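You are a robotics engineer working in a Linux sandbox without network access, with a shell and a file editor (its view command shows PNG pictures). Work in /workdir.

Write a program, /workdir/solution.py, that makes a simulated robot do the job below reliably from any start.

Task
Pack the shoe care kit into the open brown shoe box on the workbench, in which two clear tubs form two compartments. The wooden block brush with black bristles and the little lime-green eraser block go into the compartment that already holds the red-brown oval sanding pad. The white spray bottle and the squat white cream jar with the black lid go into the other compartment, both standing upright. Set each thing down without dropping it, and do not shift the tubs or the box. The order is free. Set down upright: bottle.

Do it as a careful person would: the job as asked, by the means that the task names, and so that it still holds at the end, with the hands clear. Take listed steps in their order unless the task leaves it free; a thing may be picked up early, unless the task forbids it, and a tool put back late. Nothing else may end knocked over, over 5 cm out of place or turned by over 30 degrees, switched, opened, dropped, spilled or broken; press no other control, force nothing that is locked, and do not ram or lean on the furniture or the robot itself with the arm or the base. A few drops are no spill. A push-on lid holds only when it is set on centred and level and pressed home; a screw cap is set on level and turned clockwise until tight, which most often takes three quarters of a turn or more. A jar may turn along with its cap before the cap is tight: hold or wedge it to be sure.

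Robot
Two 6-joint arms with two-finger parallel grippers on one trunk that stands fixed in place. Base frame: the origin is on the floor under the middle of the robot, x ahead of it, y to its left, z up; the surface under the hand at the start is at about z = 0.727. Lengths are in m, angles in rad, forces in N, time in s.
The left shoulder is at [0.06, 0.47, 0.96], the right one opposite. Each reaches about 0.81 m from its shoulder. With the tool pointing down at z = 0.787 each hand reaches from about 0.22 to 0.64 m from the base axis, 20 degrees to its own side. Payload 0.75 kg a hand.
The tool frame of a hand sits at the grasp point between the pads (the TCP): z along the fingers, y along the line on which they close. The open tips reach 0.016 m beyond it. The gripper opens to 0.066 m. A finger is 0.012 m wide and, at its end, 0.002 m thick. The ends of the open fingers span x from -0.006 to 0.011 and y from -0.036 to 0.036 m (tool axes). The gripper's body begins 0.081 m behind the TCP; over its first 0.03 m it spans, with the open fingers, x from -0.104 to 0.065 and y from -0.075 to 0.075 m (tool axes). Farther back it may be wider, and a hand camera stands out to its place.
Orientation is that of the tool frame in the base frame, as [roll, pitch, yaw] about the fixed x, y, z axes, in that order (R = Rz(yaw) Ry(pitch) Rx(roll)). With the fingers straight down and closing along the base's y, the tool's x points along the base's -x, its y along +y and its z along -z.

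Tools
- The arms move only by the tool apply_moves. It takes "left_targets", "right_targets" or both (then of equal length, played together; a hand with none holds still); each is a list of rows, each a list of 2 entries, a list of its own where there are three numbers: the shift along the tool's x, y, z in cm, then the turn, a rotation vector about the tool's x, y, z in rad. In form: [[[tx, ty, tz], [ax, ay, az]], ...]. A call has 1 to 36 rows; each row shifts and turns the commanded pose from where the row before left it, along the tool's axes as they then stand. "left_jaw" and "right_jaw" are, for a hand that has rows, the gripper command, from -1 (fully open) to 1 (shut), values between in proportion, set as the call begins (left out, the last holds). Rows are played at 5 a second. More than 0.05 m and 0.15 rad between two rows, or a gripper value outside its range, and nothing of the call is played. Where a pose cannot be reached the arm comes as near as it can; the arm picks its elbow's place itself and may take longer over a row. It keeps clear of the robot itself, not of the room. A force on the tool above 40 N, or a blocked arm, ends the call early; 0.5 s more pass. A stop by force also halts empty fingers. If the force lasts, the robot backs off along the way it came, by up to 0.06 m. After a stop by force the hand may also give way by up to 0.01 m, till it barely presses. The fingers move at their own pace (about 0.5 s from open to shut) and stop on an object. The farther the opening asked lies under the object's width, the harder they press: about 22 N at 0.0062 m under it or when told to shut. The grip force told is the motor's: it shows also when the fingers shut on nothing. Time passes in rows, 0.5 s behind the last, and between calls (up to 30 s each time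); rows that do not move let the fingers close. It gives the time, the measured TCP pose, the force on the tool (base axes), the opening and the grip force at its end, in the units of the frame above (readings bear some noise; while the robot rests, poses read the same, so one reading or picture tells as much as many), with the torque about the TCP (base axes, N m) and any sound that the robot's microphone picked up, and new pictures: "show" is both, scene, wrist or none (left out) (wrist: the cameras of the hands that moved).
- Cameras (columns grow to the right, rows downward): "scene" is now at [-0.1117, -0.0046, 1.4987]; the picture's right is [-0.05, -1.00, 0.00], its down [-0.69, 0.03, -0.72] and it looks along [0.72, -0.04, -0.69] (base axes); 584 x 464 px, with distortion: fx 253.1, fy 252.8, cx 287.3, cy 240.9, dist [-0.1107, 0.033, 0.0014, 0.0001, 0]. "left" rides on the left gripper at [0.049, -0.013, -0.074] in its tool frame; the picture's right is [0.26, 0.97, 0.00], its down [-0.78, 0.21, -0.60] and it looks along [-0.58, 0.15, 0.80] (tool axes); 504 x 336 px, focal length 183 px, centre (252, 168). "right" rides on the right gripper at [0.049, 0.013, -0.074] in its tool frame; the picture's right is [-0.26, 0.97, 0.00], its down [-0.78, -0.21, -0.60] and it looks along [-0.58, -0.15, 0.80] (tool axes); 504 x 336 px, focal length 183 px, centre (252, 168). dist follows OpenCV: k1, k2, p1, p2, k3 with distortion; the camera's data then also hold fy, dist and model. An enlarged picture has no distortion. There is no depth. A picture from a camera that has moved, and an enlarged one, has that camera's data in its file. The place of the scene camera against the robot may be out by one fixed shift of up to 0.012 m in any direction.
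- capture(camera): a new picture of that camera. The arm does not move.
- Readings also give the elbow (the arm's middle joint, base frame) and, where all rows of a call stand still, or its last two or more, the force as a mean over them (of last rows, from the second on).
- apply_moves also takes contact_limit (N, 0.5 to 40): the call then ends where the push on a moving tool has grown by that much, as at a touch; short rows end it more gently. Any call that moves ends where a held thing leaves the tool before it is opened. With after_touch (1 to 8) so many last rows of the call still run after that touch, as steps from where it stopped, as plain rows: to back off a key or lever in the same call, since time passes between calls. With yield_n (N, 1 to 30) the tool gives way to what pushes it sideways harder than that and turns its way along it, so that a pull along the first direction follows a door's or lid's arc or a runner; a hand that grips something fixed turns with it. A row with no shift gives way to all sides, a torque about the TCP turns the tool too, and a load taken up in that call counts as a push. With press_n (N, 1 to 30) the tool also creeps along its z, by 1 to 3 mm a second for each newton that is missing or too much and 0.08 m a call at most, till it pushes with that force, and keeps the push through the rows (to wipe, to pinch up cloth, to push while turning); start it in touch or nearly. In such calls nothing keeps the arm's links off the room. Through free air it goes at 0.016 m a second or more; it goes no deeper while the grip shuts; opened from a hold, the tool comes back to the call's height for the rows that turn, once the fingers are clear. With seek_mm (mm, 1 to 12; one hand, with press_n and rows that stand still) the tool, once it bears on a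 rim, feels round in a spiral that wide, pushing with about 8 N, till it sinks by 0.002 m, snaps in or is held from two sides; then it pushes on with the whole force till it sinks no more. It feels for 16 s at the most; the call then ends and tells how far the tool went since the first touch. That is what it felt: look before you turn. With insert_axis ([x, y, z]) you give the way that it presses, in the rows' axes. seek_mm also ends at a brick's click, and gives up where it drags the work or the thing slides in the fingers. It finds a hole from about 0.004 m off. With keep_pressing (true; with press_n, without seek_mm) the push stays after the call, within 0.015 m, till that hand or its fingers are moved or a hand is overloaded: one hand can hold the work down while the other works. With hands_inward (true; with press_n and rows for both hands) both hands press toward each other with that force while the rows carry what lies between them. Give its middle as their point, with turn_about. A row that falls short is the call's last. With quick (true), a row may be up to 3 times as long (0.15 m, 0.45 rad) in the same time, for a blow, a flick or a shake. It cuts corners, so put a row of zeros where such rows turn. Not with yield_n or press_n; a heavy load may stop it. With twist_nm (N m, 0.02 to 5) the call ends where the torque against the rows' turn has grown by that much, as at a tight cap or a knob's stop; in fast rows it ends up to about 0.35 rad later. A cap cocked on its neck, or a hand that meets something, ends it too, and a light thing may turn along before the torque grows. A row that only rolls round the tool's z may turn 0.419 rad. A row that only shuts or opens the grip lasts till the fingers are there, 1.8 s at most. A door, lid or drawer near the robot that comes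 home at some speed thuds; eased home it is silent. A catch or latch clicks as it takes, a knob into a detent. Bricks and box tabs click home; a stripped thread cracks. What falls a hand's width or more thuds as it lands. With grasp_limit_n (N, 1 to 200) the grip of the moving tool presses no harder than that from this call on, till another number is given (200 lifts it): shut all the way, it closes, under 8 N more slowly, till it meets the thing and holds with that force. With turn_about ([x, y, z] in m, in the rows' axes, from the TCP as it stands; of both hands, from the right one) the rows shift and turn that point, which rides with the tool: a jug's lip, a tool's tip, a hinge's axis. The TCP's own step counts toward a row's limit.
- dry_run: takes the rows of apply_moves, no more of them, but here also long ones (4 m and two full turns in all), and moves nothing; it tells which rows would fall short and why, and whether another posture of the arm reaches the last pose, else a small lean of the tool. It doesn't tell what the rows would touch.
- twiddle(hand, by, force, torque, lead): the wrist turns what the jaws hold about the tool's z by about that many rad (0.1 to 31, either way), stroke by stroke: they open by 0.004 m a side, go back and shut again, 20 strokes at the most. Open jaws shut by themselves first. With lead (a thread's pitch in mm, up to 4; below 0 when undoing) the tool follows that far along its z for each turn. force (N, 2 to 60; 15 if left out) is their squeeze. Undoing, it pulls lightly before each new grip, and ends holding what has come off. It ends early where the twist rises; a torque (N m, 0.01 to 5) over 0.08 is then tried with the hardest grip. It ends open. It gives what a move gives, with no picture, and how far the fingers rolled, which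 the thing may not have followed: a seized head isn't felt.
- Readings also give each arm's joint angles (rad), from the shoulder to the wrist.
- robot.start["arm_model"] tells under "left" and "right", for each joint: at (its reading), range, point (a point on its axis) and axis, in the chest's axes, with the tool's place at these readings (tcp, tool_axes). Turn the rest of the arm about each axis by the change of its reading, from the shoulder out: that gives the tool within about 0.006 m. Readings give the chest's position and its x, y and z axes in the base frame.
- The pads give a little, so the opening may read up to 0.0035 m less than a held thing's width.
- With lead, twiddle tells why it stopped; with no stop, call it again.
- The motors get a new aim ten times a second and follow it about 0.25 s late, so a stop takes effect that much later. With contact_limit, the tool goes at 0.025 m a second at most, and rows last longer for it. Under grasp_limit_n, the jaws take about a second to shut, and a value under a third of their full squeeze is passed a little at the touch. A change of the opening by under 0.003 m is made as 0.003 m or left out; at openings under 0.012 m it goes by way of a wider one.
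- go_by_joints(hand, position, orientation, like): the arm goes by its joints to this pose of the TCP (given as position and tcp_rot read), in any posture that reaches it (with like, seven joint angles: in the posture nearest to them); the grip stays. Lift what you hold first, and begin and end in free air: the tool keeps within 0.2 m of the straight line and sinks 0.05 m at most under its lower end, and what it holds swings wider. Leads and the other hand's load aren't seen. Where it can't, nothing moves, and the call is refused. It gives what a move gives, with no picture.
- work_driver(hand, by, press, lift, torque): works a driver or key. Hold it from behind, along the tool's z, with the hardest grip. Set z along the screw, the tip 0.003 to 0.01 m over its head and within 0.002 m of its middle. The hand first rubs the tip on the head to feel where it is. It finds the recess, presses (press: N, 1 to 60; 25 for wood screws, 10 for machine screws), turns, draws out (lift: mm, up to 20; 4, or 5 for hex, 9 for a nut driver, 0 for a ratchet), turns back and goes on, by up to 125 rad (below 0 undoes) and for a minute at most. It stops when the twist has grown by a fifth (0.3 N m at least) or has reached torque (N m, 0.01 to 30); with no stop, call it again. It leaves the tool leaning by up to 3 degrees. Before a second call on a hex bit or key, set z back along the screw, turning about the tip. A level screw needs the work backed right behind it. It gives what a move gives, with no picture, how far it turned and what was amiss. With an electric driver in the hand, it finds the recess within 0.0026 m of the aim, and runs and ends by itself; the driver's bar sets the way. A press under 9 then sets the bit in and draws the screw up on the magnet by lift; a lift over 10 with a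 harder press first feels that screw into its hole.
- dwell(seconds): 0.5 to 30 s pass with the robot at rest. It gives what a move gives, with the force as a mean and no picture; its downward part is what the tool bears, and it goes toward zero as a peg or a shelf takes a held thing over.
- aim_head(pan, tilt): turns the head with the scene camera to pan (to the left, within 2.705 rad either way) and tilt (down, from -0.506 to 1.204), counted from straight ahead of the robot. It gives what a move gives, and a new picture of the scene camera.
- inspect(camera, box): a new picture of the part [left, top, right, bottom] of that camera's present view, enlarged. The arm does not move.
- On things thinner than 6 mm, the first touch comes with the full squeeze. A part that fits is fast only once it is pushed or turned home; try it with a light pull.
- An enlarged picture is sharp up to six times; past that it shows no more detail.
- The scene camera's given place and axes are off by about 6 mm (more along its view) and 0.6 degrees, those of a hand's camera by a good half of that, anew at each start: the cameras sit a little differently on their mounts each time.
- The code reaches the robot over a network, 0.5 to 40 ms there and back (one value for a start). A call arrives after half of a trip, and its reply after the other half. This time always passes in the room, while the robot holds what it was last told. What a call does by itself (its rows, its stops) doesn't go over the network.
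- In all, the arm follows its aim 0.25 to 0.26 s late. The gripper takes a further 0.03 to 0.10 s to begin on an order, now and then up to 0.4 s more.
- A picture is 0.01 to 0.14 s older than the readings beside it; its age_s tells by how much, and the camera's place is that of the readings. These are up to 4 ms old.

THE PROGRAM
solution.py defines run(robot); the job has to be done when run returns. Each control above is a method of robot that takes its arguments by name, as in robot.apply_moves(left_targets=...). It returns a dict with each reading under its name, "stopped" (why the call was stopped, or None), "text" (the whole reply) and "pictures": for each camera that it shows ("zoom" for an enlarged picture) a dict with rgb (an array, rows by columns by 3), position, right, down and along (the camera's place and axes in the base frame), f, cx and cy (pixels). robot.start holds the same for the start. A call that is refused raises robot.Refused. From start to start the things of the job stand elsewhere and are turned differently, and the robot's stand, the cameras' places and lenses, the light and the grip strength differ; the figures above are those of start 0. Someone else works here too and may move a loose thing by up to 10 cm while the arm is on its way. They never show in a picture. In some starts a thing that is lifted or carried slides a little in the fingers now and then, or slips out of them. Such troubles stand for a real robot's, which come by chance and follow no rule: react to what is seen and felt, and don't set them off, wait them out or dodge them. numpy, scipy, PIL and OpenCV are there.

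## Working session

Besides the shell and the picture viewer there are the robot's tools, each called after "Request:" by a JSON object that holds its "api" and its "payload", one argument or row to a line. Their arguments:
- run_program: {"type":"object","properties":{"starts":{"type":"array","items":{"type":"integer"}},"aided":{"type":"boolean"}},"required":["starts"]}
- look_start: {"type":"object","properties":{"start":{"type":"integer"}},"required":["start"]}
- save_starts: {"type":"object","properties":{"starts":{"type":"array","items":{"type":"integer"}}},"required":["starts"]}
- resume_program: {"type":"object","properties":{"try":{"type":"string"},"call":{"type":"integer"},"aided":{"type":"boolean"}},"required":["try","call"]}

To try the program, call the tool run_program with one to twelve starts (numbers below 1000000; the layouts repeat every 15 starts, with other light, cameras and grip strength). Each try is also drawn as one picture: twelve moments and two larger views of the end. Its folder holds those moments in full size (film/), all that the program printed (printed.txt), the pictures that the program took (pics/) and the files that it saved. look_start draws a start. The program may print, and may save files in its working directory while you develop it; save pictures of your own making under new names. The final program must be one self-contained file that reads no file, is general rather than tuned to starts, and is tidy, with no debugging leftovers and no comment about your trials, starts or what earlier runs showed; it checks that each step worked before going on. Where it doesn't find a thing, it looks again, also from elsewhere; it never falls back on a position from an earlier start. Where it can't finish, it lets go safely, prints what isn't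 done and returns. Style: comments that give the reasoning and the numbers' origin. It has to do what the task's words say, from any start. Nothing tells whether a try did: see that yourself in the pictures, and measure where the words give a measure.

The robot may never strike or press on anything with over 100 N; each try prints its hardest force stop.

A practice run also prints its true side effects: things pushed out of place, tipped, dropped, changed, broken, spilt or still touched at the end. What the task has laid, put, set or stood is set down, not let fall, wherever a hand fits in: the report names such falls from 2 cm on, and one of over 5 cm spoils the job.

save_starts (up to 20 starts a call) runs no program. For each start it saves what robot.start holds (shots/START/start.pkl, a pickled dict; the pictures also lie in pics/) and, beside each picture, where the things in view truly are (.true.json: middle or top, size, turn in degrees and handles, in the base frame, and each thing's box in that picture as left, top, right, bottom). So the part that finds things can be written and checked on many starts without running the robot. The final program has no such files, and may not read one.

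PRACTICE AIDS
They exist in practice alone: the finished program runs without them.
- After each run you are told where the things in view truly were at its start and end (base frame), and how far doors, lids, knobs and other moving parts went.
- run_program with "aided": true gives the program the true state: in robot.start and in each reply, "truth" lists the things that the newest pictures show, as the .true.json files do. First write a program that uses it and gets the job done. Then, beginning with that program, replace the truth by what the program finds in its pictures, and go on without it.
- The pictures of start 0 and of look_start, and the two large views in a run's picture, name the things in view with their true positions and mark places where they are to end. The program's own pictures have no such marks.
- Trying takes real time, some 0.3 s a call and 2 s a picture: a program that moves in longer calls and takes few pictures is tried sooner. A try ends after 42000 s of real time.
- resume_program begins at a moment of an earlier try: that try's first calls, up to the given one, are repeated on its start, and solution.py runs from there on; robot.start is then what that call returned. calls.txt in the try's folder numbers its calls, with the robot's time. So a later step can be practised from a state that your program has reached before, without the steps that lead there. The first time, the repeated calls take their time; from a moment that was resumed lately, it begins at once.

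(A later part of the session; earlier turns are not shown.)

View /tmp/o.png

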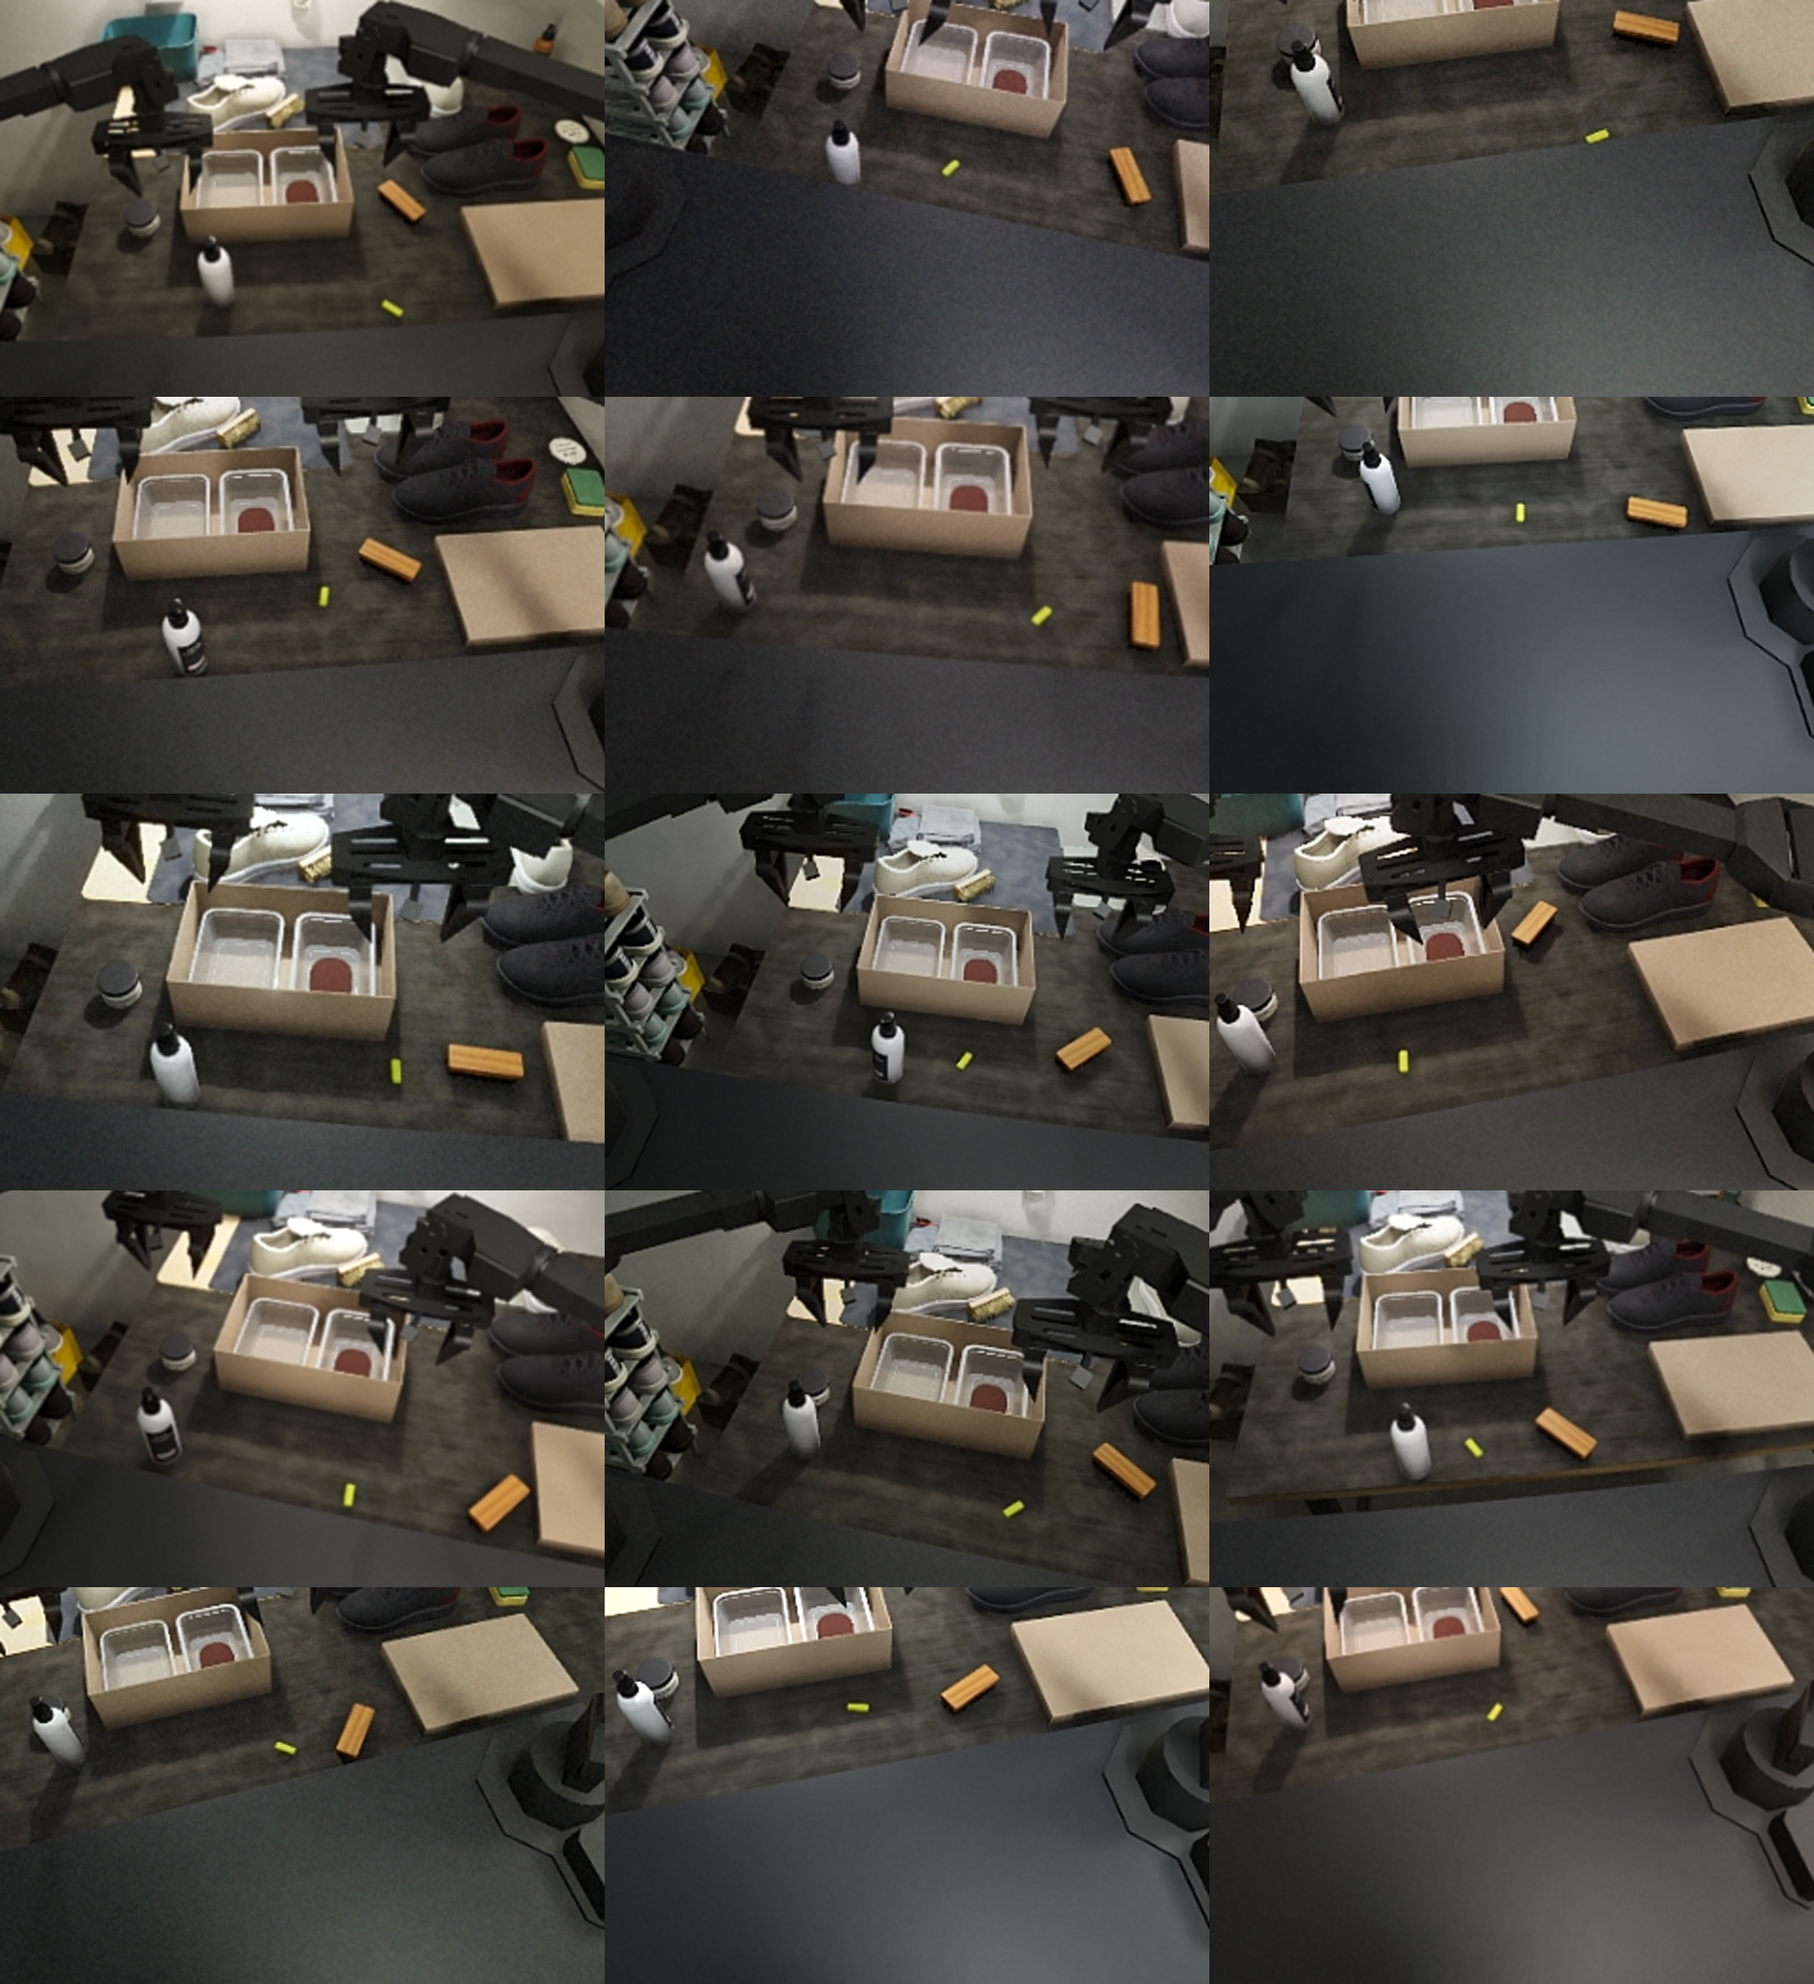

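```bash
cd /workdir && cat > solution.py <<'E'
import numpy as np, pickle
from scipy.spatial.transform import Rotation as Rot
def proj(c,p):
    d=np.asarray(p)-c['position']; x=d@c['right']/(d@c['along']); y=d@c['down']/(d@c['along'])
    if 'dist' in c:
        k=c['dist']; r=x*x+y*y; s=1+k[0]*r+k[1]*r*r; x*=s;y*=s
    return c['f']*x+c['cx'], c.get('fy',c['f'])*y+c['cy']
def run(robot):
    L=[]
    def rec(n,r):
        L.append((n,r)); print('---',n); print(r['text']); return r
    r=rec('head',robot.aim_head(pan=0,tilt=0.95))
    print(r.keys())
    c=r['pictures']['scene']
    def zoom(n,p,h):
        u,v=proj(c,p); rec(n,robot.inspect(camera='scene',box=[int(u-h*1.25),int(v-h),int(u+h*1.25),int(v+h)]))
    zoom('grip',np.array(r['left_position'])+[0,0,0.07],55)
    rec('m1',robot.apply_moves(left_targets=[[[0,4,0],[0,0,0]]]*6,right_targets=[[[0,-4,0],[0,0,0]]]*6,show='both'))
    rec('m0',robot.apply_moves(left_targets=[[[0,0,0],[0,0,0]]]*2,right_targets=[[[0,0,0],[0,0,0]]]*2))
    rec('m0',robot.apply_moves(left_targets=[[[0,0,0],[0,0,0]]]*2,right_targets=[[[0,0,0],[0,0,0]]]*2))
    zoom('box',[0.5,0,0.79],42)
    zoom('bottle',[0.297,0.087,0.81],30)
    zoom('jar',[0.45,0.24,0.75],30)
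    zoom('all',[0.4,0,0.75],110)
    rec('m1',robot.apply_moves(left_targets=[[[-3,-4,0],[0,0,0]]]*7,show='both'))
    rec('zl',robot.inspect(camera='left',box=[100,0,352,168]))
    rec('m1',robot.apply_moves(left_targets=[[[0,0,0],[0,0,0.3927]]]*4,show='both'))
    zoom('grip',np.array(L[-1][1]['left_position'])+[0,0,0.07],55)
    rec('m1',robot.apply_moves(left_targets=[[[0,0,0],[0,0,0]]]*4,left_jaw=1,show='both'))
    pickle.dump(L,open('log.pkl','wb'))
E
```

```text
(no output)
```

Request:
{"api": "run_program", "payload": {
  "starts": [0],
  "aided": true
}}

```text
start 0: the program ran to its end; ended at 10 s after 14 calls; force stops 0; side effects: none; picture: runs/002_start0/film.png
truly, at the start (base frame, m): brown shoe cream jar middle [0.45, 0.24, 0.748], turned -90.0 degrees; suds box top [0.5, 0.07, 0.735], turned -90.0 degrees; black bristle brush middle [0.464, -0.261, 0.744], turned 32.0 degrees; rinse box top [0.5, -0.07, 0.735], turned -90.0 degrees; lime eraser block middle [0.254, -0.202, 0.731], turned -131.0 degrees; shoe cleaner bottle middle [0.297, 0.087, 0.796], turned 90.0 degrees; shoe cleaner spray button middle [0.297, 0.087, 0.886], slid to -0.0 (shut 0.0, open 0.006); shoe cleaner spray top middle [0.297, 0.087, 0.863], turned 90.0 degrees; cream jar lid middle [0.45, 0.24, 0.766], turned -90.0 degrees; soapy water box middle [0.5, 0.07, 0.76], turned -90.0 degrees; brown shoe box middle [0.5, 0.0, 0.78], turned -90.0 degrees; rinse water box middle [0.5, -0.07, 0.762], turned -90.0 degrees; oval sanding pad middle [0.5, -0.07, 0.737], turned -90.0 degrees
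truly, at the end (base frame, m): brown shoe cream jar middle [0.45, 0.24, 0.748], turned -90.0 degrees; suds box top [0.5, 0.07, 0.735], turned -90.0 degrees; black bristle brush middle [0.464, -0.261, 0.744], turned 32.0 degrees; rinse box top [0.5, -0.07, 0.735], turned -90.0 degrees; lime eraser block middle [0.254, -0.202, 0.731], turned -131.0 degrees; shoe cleaner bottle middle [0.297, 0.087, 0.796], turned 90.0 degrees; shoe cleaner spray button middle [0.297, 0.087, 0.886], slid to -0.0 (shut 0.0, open 0.006); shoe cleaner spray top middle [0.297, 0.087, 0.863], turned 90.0 degrees; soapy water box middle [0.5, 0.07, 0.76], turned -90.0 degrees; cream jar lid middle [0.45, 0.24, 0.766], turned -90.0 degrees; brown shoe box middle [0.5, 0.0, 0.78], turned -90.0 degrees; rinse water box middle [0.5, -0.07, 0.762], turned -90.0 degrees; sneaker tongue middle [0.758, 0.068, 0.837], turned to 6.0 degrees (shut 0.0, open 115.0); oval sanding pad middle [0.5, -0.07, 0.737], turned -90.0 degrees; brown shoe box lid middle [0.34, -0.53, 0.742], turned -90.0 degrees; unlaced white sneaker middle [0.762, 0.062, 0.785], turned -53.0 degrees
truly, parts that move: shoe cleaner spray button slides from 0 (shut) to 6 (open) mm: -0 at the start, -0 to -0 on the way, -0 at the end; sneaker tongue turns from 0 (shut) to 115 (open) degrees: 6 at the start, 6 to 6 on the way, 6 at the end
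3, 0.644]
left_elbow: [0.2829, 0.303, 1.0861]
left hand out of reach, approached as far as the arm can: row 6 (row 6: the arm is stretched; short by 0.004 m and 0.0 rad)
right_position: [0.3312, -0.3666, 1.0269]
right_tcp_rot: [-3.134, -0.023, 3.14]
right_contact_force: [11.8, 5.2, 4.6]
right_torque: [-0.13, 0.13, -0.02]
right_finger_gap: 0.066
right_finger_force: 0.1
right_joint angles: [0.363, -0.202, 0.0, 1.906, 0.002, 1.464, 0.363]
right_elbow: [0.0581, -0.471, 1.2659]
left joints allow a turn about the tool's z of: [3.665, -2.269]
chest position: [-0.0001, -0.0001, 0.96]
chest axes: [[1.0, 0.0, 0.0], [0.0, 1.0, 0.0], [0.0, 0.0, 1.0]]
head pan, tilt: [0.002, 0.948]
--- zl
2.00 times; it has an f, cx and cy of its own
--- m1
t: 8.6
left_position: [0.5074, 0.1341, 0.9687]
left_tcp_rot: [-3.11, -0.021, 1.585]
left_contact_force: [-4.8, 3.1, -5.9]
left_torque: [-0.15, -0.33, 0.02]
left_finger_gap: 0.066
left_finger_force: 0.1
left_joint angles: [0.644, 0.949, 0.0, 0.344, 0.002, 1.887, -0.913]
left_elbow: [0.2829, 0.303, 1.0861]
right_position: [0.3312, -0.3666, 1.0269]
right_tcp_rot: [-3.134, -0.023, 3.14]
right_contact_force: [12.0, 5.5, 4.1]
right_torque: [-0.1, 0.16, -0.04]
right_finger_gap: 0.066
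right_finger_force: 0.0
right_joint angles: [0.363, -0.202, 0.0, 1.906, 0.002, 1.464, 0.363]
right_elbow: [0.0581, -0.471, 1.2659]
left joints allow a turn about the tool's z of: [2.094, -3.84]
chest position: [-0.0001, -0.0001, 0.96]
chest axes: [[1.0, 0.0, 0.0], [0.0, 1.0, 0.0], [0.0, 0.0, 1.0]]
head pan, tilt: [0.002, 0.948]
--- grip
3.89 times; it has an f, cx and cy of its own
--- m1
t: 10.3
left_position: [0.5075, 0.1343, 0.9755]
left_tcp_rot: [-3.119, -0.017, 1.574]
left_contact_force: [-10.8, 8.4, -6.1]
left_mean force: [-8.45, 6.8, -5.56]
left_torque: [-0.28, -0.35, -0.03]
left_finger_gap: 0.0
left_finger_force: 17.0
left_joint angles: [0.644, 0.949, 0.0, 0.321, 0.0, 1.901, -0.925]
left_elbow: [0.2829, 0.303, 1.0861]
right_position: [0.3312, -0.3666, 1.0269]
right_tcp_rot: [-3.134, -0.023, 3.14]
right_contact_force: [12.6, 5.3, 4.2]
right_mean force: [11.68, 5.52, 4.3]
right_torque: [-0.16, 0.13, -0.03]
right_finger_gap: 0.066
right_finger_force: 0.1
right_joint angles: [0.363, -0.202, 0.0, 1.906, 0.002, 1.464, 0.363]
right_elbow: [0.0581, -0.471, 1.2659]
left joints allow a turn about the tool's z of: [2.094, -3.84]
chest position: [-0.0001, -0.0001, 0.96]
chest axes: [[1.0, 0.0, 0.0], [0.0, 1.0, 0.0], [0.0, 0.0, 1.0]]
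head pan, tilt: [0.002, 0.948]
```

```bash
cd /workdir && ls -R runs/002_start0 && cat runs/002_start0/calls.txt && grep -E "^---|_position|tcp_rot|contact_force|dict_keys" runs/002_start0/printed.txt | cut -c1-600
```

```text
runs/002_start0:
calls.txt
film
film.png
log.pkl
pics
printed.txt
solution.py

runs/002_start0/film:
00_0s.png
01_1s.png
02_1s.png
03_3s.png
04_3s.png
05_7s.png
06_7s.png
07_9s.png
08_9s.png
09_10s.png
10_10s.png
11_10s.png

runs/002_start0/pics:
000_left.json
000_left.png
000_right.json
000_right.png
000_scene.json
000_scene.png
001_scene.json
001_scene.png
002_zoom.json
002_zoom.png
003_left.json
003_left.png
003_right.json
003_right.png
003_scene.json
003_scene.png
006_zoom.json
006_zoom.png
007_zoom.json
007_zoom.png
008_zoom.json
008_zoom.png
009_zoom.json
009_zoom.png
010_left.json
010_left.png
010_scene.json
010_scene.png
011_zoom.json
011_zoom.png
012_left.json
012_left.png
012_scene.json
012_scene.png
013_zoom.json
013_zoom.png
014_left.json
014_left.png
014_scene.json
014_scene.png
1 1.2 s aim_head
2 1.2 s inspect
3 2.9 s apply_moves
4 3.9 s apply_moves
5 4.8 s apply_moves
6 4.8 s inspect
7 4.8 s inspect
8 4.9 s inspect
9 4.9 s inspect
10 7.2 s apply_moves
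11 7.2 s inspect
12 8.6 s apply_moves
13 8.6 s inspect
14 10.3 s apply_moves
--- head
left_position: [0.3285, 0.1324, 0.9837]
left_tcp_rot: [3.128, -0.009, 3.141]
left_contact_force: [2.3, -1.6, 1.8]
right_position: [0.3301, -0.1282, 1.0282]
right_tcp_rot: [-3.129, -0.009, -3.142]
right_contact_force: [-3.0, -3.6, -3.5]
dict_keys(['stopped', 'text', 't', 'left_position', 'left_tcp_rot', 'left_contact_force', 'left_torque', 'left_finger_gap', 'left_finger_force', 'left_joint angles', 'left_elbow', 'right_position', 'right_tcp_rot', 'right_contact_force', 'right_torque', 'right_finger_gap', 'right_finger_force', 'right_joint angles', 'right_elbow', 'chest position', 'chest axes', 'head pan, tilt', 'truth', 'pictures'])
--- grip
--- m1
left_position: [0.329, 0.3704, 0.9839]
left_tcp_rot: [3.137, -0.018, 3.14]
left_contact_force: [12.8, -4.9, 4.5]
right_position: [0.3313, -0.3646, 1.0266]
right_tcp_rot: [-3.133, -0.024, -3.14]
right_contact_force: [11.2, 6.5, 5.3]
--- m0
left_position: [0.329, 0.3726, 0.984]
left_tcp_rot: [3.137, -0.018, 3.141]
left_contact_force: [13.7, -6.2, 3.9]
right_position: [0.3312, -0.3664, 1.0268]
right_tcp_rot: [-3.135, -0.023, -3.141]
right_contact_force: [12.2, 6.0, 4.3]
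--- m0
left_position: [0.329, 0.3726, 0.984]
left_tcp_rot: [3.137, -0.018, 3.141]
left_contact_force: [13.3, -5.0, 4.4]
right_position: [0.3312, -0.3664, 1.0268]
right_tcp_rot: [-3.135, -0.023, -3.141]
right_contact_force: [12.1, 5.0, 4.4]
--- box
--- bottle
--- jar
--- all
--- m1
left_position: [0.5082, 0.1337, 0.984]
left_tcp_rot: [3.138, -0.008, 3.142]
left_contact_force: [-13.8, 10.1, -2.5]
right_position: [0.3312, -0.3666, 1.0269]
right_tcp_rot: [-3.134, -0.023, 3.14]
right_contact_force: [11.8, 5.2, 4.6]
--- zl
--- m1
left_position: [0.5074, 0.1341, 0.9687]
left_tcp_rot: [-3.11, -0.021, 1.585]
left_contact_force: [-4.8, 3.1, -5.9]
right_position: [0.3312, -0.3666, 1.0269]
right_tcp_rot: [-3.134, -0.023, 3.14]
right_contact_force: [12.0, 5.5, 4.1]
--- grip
--- m1
left_position: [0.5075, 0.1343, 0.9755]
left_tcp_rot: [-3.119, -0.017, 1.574]
left_contact_force: [-10.8, 8.4, -6.1]
right_position: [0.3312, -0.3666, 1.0269]
right_tcp_rot: [-3.134, -0.023, 3.14]
right_contact_force: [12.6, 5.3, 4.2]
```

```bash
cd /workdir && mkdir -p dev && cat > dev/mont.py <<'E'
import sys,cv2,numpy as np
def mont(ims,cols,w=None,out='/tmp/o.png'):
    w=w or max(i.shape[1] for i in ims)
    ims=[cv2.resize(i,(w,int(i.shape[0]*w/i.shape[1])),interpolation=cv2.INTER_AREA if w<i.shape[1] else cv2.INTER_CUBIC) for i in ims]
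    h=max(i.shape[0] for i in ims)
    ims=[np.pad(i,((0,h-i.shape[0]),(0,0),(0,0))) for i in ims]
    while len(ims)%cols: ims.append(ims[0]*0)
    cv2.imwrite(out,np.vstack([np.hstack(ims[i:i+cols]) for i in range(0,len(ims),cols)]))
if __name__=='__main__':
    g=float(sys.argv[3])
    mont([(255*(cv2.imread(f)/255.)**g).astype('uint8') for f in sys.argv[4:]],int(sys.argv[1]),int(sys.argv[2]))
E
cd runs/002_start0/pics; python3 /workdir/dev/mont.py 3 584 0.7 002_zoom.png 006_zoom.png 007_zoom.png 008_zoom.png 009_zoom.png 013_zoom.png 010_left.png 012_left.png 014_left.png; python3 -c "
import cv2,glob
for f in sorted(glob.glob('*zoom.png')): print(f,cv2.imread(f).shape)"; cat 006_zoom.json
```

```text
002_zoom.png (462, 584, 3)
006_zoom.png (462, 584, 3)
007_zoom.png (462, 584, 3)
008_zoom.png (462, 584, 3)
009_zoom.png (462, 584, 3)
011_zoom.png (336, 504, 3)
013_zoom.png (462, 584, 3)
{"position": [-0.1238, 0.0001, 1.4819], "right": [0.0014, -1.0, 0.0], "down": [-0.8125, -0.0011, -0.583], "along": [0.583, 0.0008, -0.8125], "f": 1373.2, "cx": 290.9, "cy": 390.6, "age_s": 0.096}
```

View /tmp/o.png

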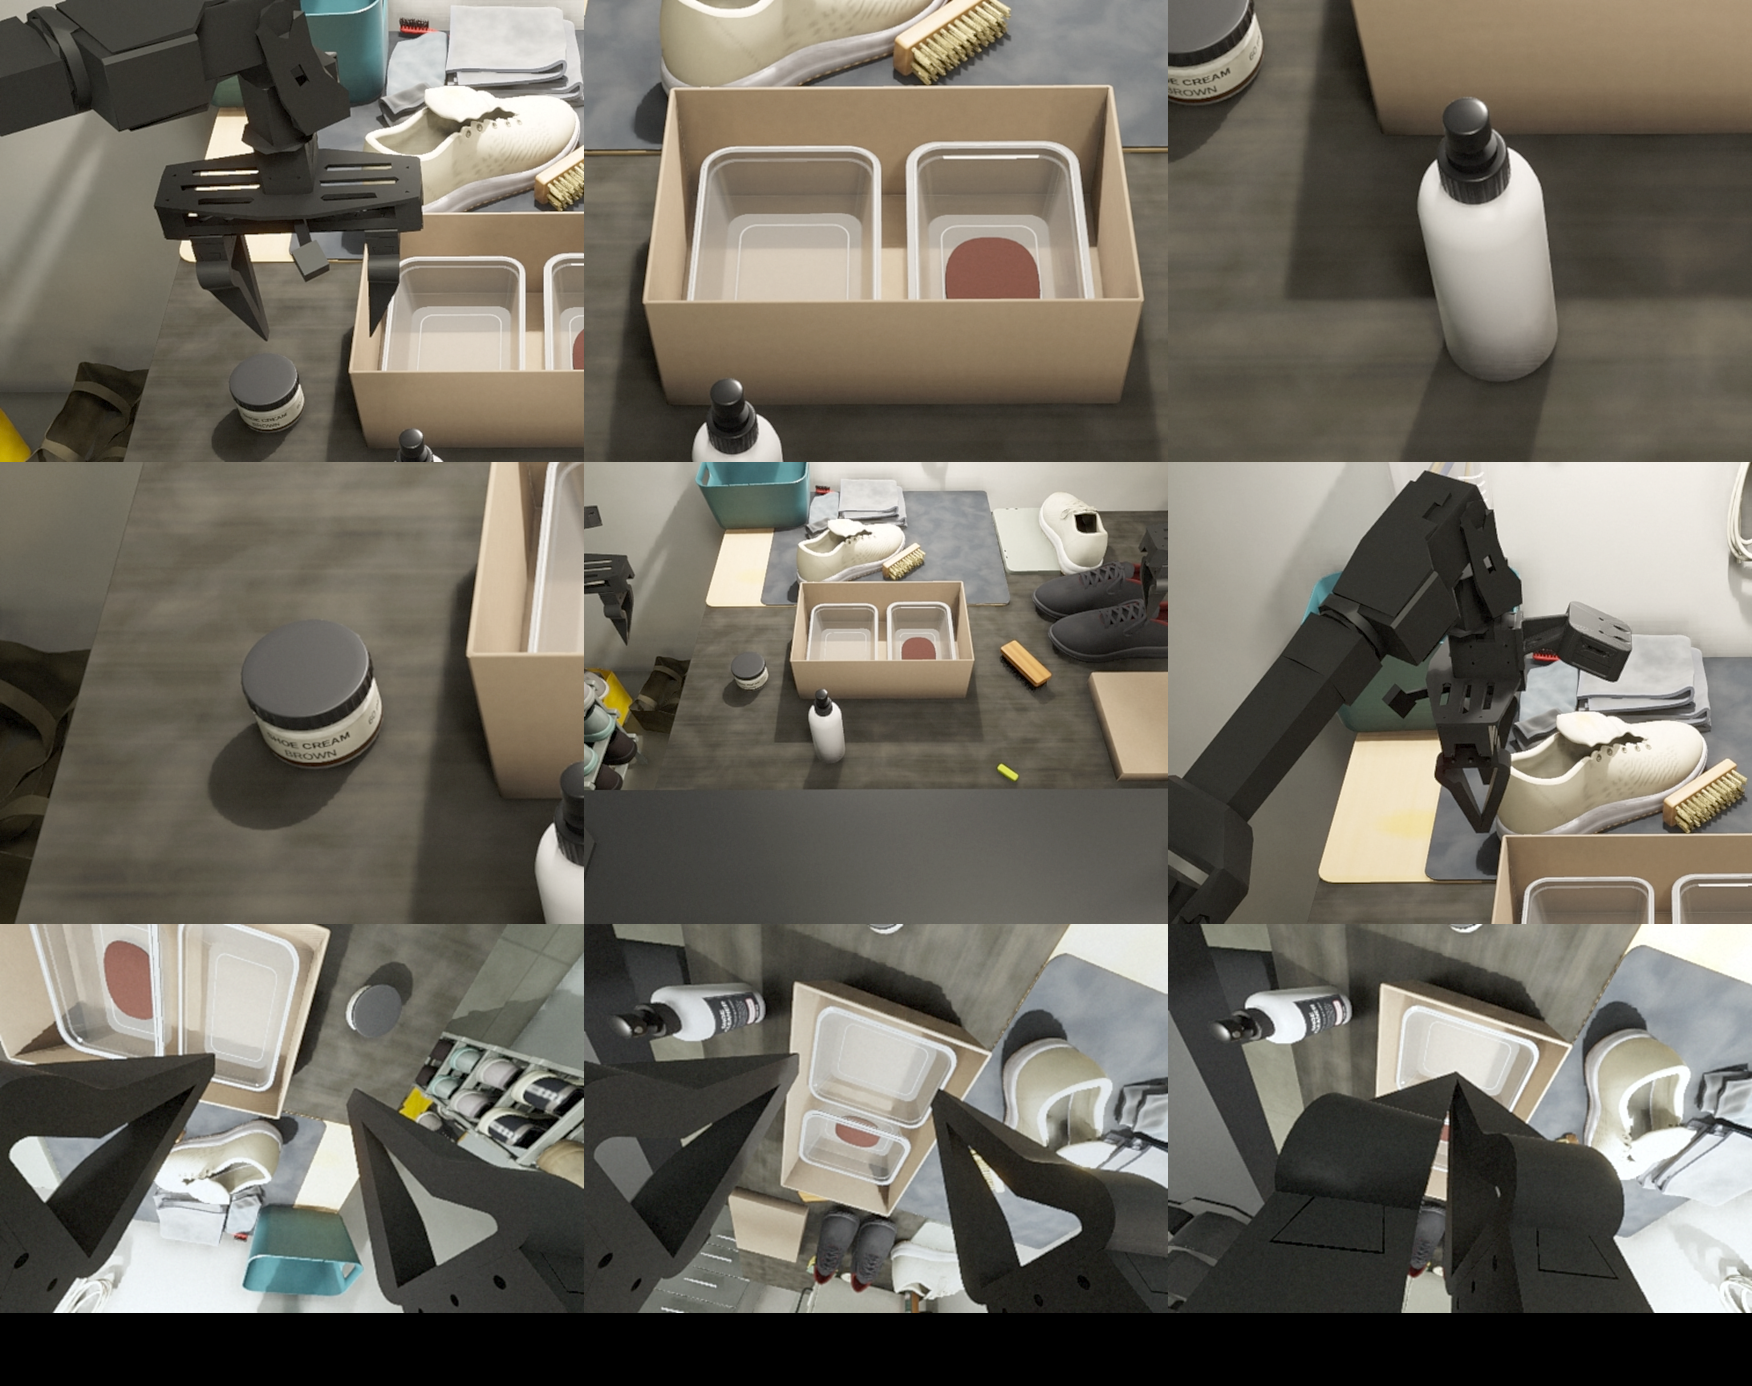

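View /workdir/runs/002_start0/film.png

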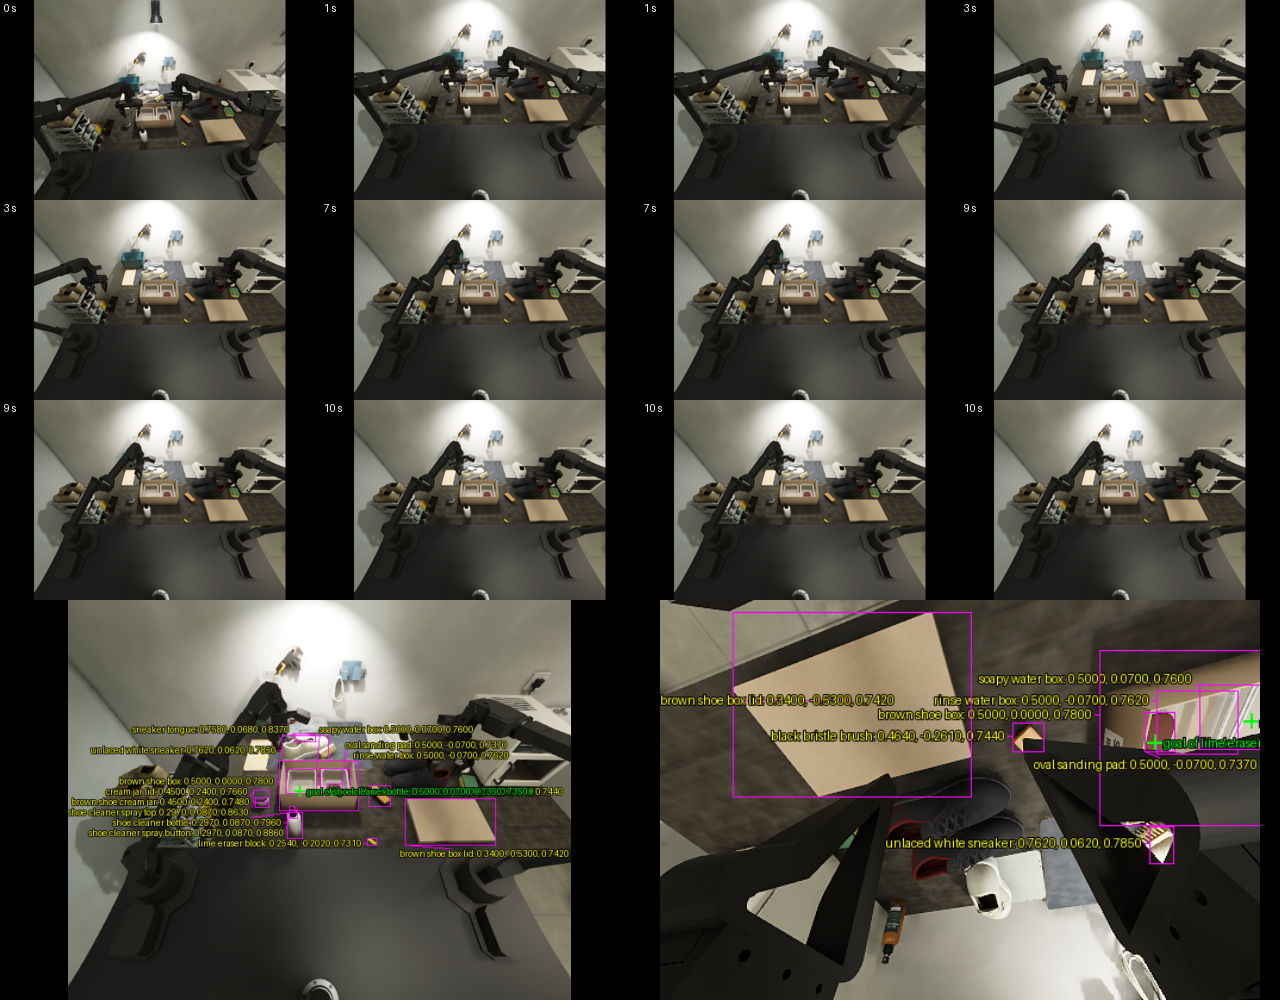

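```bash
cd /workdir && cat > dev/lib.py <<'E'
import numpy as np, cv2, pickle, json, sys
from scipy.spatial.transform import Rotation as Rot
from scipy.optimize import least_squares
np.set_printoptions(precision=4,suppress=True,linewidth=160)
sys.path.insert(0,'/workdir/dev'); sys.path.insert(0,'/workdir')
from mont import mont
def loadpic(base):
    c=json.load(open(base+'.json')); c={k:(np.array(v) if isinstance(v,list) else v) for k,v in c.items()}
    c['rgb']=cv2.imread(base+'.png')[...,::-1].copy(); return c
def camR(c): return np.stack([c['right'],c['down'],c['along']],1)
def proj(c,P,R=None,t=None):
    R=camR(c) if R is None else R; t=c['position'] if t is None else t
    d=(np.atleast_2d(P)-t)@R; x=d[:,0]/d[:,2]; y=d[:,1]/d[:,2]
    if 'dist' in c:
        k=c['dist']; r=x*x+y*y; s=1+k[0]*r+k[1]*r*r; x,y=x*s+2*k[2]*x*y+k[3]*(r+2*x*x),y*s+k[2]*(r+2*y*y)+2*k[3]*x*y
    return np.stack([c['f']*x+c['cx'], c.get('fy',c['f'])*y+c['cy']],1)
def ray(c,uv,R=None):
    R=camR(c) if R is None else R; uv=np.atleast_2d(uv).astype(float)
    return np.stack([(uv[:,0]-c['cx'])/c['f'],(uv[:,1]-c['cy'])/c.get('fy',c['f']),np.ones(len(uv))],1)@R.T
def gam(im,g=0.7): return (255*(im/255.)**g).astype('uint8')
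def grid(im,box,k,step=20,g=0.7):
    l,t,r,b=box; o=cv2.resize(gam(im[t:b,l:r,::-1],g),None,fx=k,fy=k,interpolation=cv2.INTER_CUBIC)
    for x in range((l//step+1)*step,r,step):
        X=int((x-l+.5)*k); cv2.putText(o,str(x),(X-10,10),0,.35,(0,255,255))
        for y in range((t//step+1)*step,b,step): cv2.circle(o,(X,int((y-t+.5)*k)),1,(0,255,255),-1)
    for y in range((t//step+1)*step,b,step): cv2.putText(o,str(y),(0,int((y-t+.5)*k)+3),0,.35,(0,255,255))
    return o
E
cat > /tmp/a.py <<'E'
import sys; sys.path.insert(0,'/workdir/dev')
from lib import *
c=loadpic('runs/002_start0/pics/006_zoom')
cv2.imwrite('/tmp/o.png',grid(c['rgb'],(40,70,580,420),3))
L=pickle.load(open('runs/002_start0/log.pkl','rb'))
print(L[9][1]['truth'])
E
python3 /tmp/a.py | cut -c1-1500
```

```text
[{'name': 'brown shoe cream jar', 'centre': [0.45, 0.24, 0.748], 'size': [0.058, 0.058, 0.042], 'yaw': -90.0, 'tilt': 0, 'foot_top_z': [0.727, 0.769]}, {'name': 'suds box', 'top': [0.5, 0.07, 0.735], 'size': [0.072, 0.104], 'yaw': -90.0}, {'name': 'black bristle brush', 'centre': [0.464, -0.261, 0.744], 'size': [0.099, 0.036, 0.034], 'yaw': 32.0, 'tilt': 0, 'foot_top_z': [0.727, 0.761]}, {'name': 'rinse box', 'top': [0.5, -0.07, 0.735], 'size': [0.064, 0.099], 'yaw': -90.0}, {'name': 'lime eraser block', 'centre': [0.254, -0.202, 0.731], 'size': [0.034, 0.012, 0.009], 'yaw': -131.0, 'tilt': 0, 'foot_top_z': [0.727, 0.736]}, {'name': 'shoe cleaner bottle', 'centre': [0.297, 0.087, 0.796], 'size': [0.049, 0.049, 0.138], 'yaw': 90.0, 'tilt': 0, 'foot_top_z': [0.727, 0.865]}, {'name': 'shoe cleaner spray button', 'centre': [0.297, 0.087, 0.886], 'handles': [[0.297, 0.087, 0.893]], 'moves': 'slides', 'axis': [0.0, 0.0, -1.0], 'now': -0.0, 'shut_open': [0.0, 0.006]}, {'name': 'shoe cleaner spray top',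 'centre': [0.297, 0.087, 0.863], 'size': [0.027, 0.027, 0.022], 'yaw': 90.0, 'tilt': 0, 'foot_top_z': [0.852, 0.874]}, {'name': 'soapy water box', 'centre': [0.5, 0.07, 0.76], 'size': [0.118, 0.17, 0.058], 'yaw': -90.0, 'tilt': 0, 'foot_top_z': [0.731, 0.789]}, {'name': 'cream jar lid', 'centre': [0.45, 0.24, 0.766], 'size': [0.06, 0.06, 0.011], 'yaw': -90.0, 'tilt': 0, 'foot_top_z': [0.761, 0.772]}, {'name': 'brown shoe box', 'centre': [0.5, 0.0, 0.78], 'size': [0.301, 0.191, 0.107],
```

View /tmp/o.png

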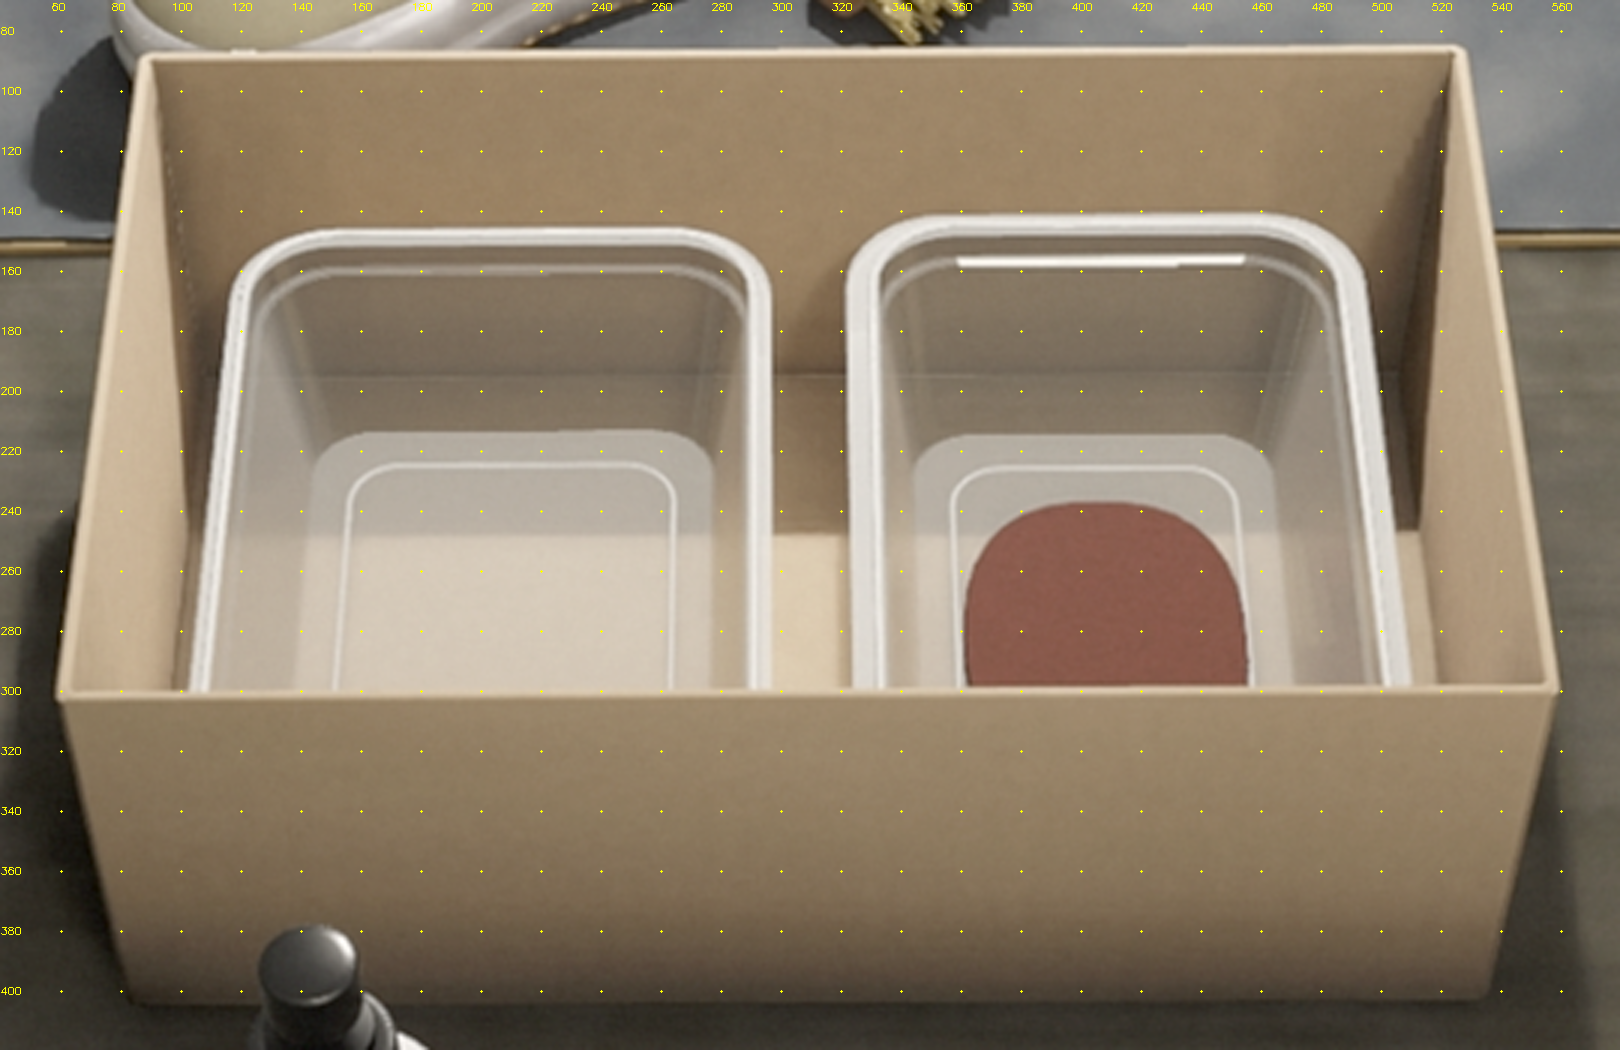

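```bash
cd /workdir && cat > /tmp/a.py <<'E'
import sys; sys.path.insert(0,'/workdir/dev')
from lib import *
c=loadpic('runs/002_start0/pics/006_zoom')
a,b=.0955,.1505
P=np.array([[.5+a,b,.834],[.5+a,-b,.834],[.5-a,-b,.834],[.5-a,b,.834],[.5-a,b,.727],[.5-a,-b,.727]])
U=np.array([[86,87.5],[527,84.3],[559.5,300],[58,302.5],[83,404.5],[535,402]])
def f(x):
    R=Rot.from_rotvec(x[:3]).as_matrix()@camR(c); return np.r_[(proj(c,P,R,c['position']+x[3:])-U).ravel(),x[3:]/0.02]
s=least_squares(f,np.zeros(6)); print(s.x,s.fun)
dR=Rot.from_rotvec(s.x[:3]).as_matrix(); t=c['position']+s.x[3:]
def onz(c,uv,z,ax=2):
    d=ray(c,uv,dR@camR(c)); return t+d*((z-t[ax])/d[:,ax])[:,None]
print('soapy floor',onz(c,[[200,213],[141,260],[277,260],[200,224.5],[153,260],[264,260]],.733)-[.5,.07,0])
print('soapy rim',onz(c,[[200,146],[200,151],[107,260],[114,260],[289,260],[297,260]],.789)-[.5,.07,0])
print('rinse floor',onz(c,[[400,214.5],[345,260],[467,260],[400,225.5],[357,260],[454,260]],.733)-[.5,-.07,0])
print('rinse rim',onz(c,[[400,141],[400,148],[323,260],[334,260],[496,260],[505,260]],.793)-[.5,-.07,0])
print('pad',onz(c,[[405,237],[361,290],[456,290]],.739)-[.5,-.07,0])
c9=loadpic('runs/002_start0/pics/009_zoom')
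for z in (.80,.82,.833,.85): print('platform',onz(c9,[[20,328],[560,326]],z))
c2=loadpic('runs/002_start0/pics/002_zoom');c3=loadpic('runs/002_start0/pics/013_zoom')
L=pickle.load(open('runs/002_start0/log.pkl','rb'))
o=[]
for cc,r,box in((c2,L[0][1],(140,120,440,360)),(c3,L[11][1],(190,120,490,380))):
    im=grid(cc['rgb'],box,3,g=.45)
    R=Rot.from_euler('xyz',r['left_tcp_rot']).as_matrix(); p=np.array(r['left_position'])
    pts=[[0,s*y,z] for s in(1,-1) for y in(.033,.043,.053) for z in(.016,-.004,-.024,-.044,-.064)]+[[.049,-.013,-.074],[-.104,0,-.081],[0,.075,-.081],[0,-.075,-.081]]
    for u in proj(cc,np.array(pts)@R.T+p,dR@camR(cc),t): cv2.circle(im,(int((u[0]-box[0]+.5)*3),int((u[1]-box[1]+.5)*3)),2,(0,0,255),-1)
    o.append(im)
mont(o,2)
E
python3 /tmp/a.py
```

```text
[ 0.01   -0.0041 -0.0011  0.0001  0.0039 -0.0098] [ 0.5247 -0.4723 -0.0576 -0.5527 -0.631  -0.441   0.7751  0.1367 -0.6231  0.6753  0.0053  0.6689  0.0027  0.1969 -0.4919]
soapy floor [[ 0.0725  0.0083  0.733 ]
 [ 0.0271  0.0487  0.733 ]
 [ 0.0263 -0.0485  0.733 ]
 [ 0.0611  0.0078  0.733 ]
 [ 0.027   0.0401  0.733 ]
 [ 0.0264 -0.0392  0.733 ]]
soapy rim [[ 0.0841  0.0052  0.789 ]
 [ 0.0792  0.005   0.789 ]
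 [-0.022   0.0625  0.789 ]
 [-0.0221  0.0579  0.789 ]
 [-0.023  -0.0577  0.789 ]
 [-0.0231 -0.063   0.789 ]]
rinse floor [[ 0.0697  0.0018  0.733 ]
 [ 0.0259  0.043   0.733 ]
 [ 0.0251 -0.0439  0.733 ]
 [ 0.0588  0.0023  0.733 ]
 [ 0.0258  0.0345  0.733 ]
 [ 0.0252 -0.0346  0.733 ]]
rinse rim [[ 0.0836  0.0044  0.793 ]
 [ 0.0766  0.0047  0.793 ]
 [-0.0267  0.0599  0.793 ]
 [-0.0268  0.0527  0.793 ]
 [-0.0277 -0.0532  0.793 ]
 [-0.0277 -0.0591  0.793 ]]
pad [[ 0.0421 -0.0002  0.739 ]
 [-0.0071  0.0328  0.739 ]
 [-0.0077 -0.0332  0.739 ]]
platform [[ 0.1922  0.4053  0.8   ]
 [ 0.1919 -0.3757  0.8   ]]
platform [[ 0.1828  0.3933  0.82  ]
 [ 0.1825 -0.3644  0.82  ]]
platform [[ 0.1766  0.3856  0.833 ]
 [ 0.1764 -0.3571  0.833 ]]
platform [[ 0.1687  0.3754  0.85  ]
 [ 0.1684 -0.3475  0.85  ]]
```

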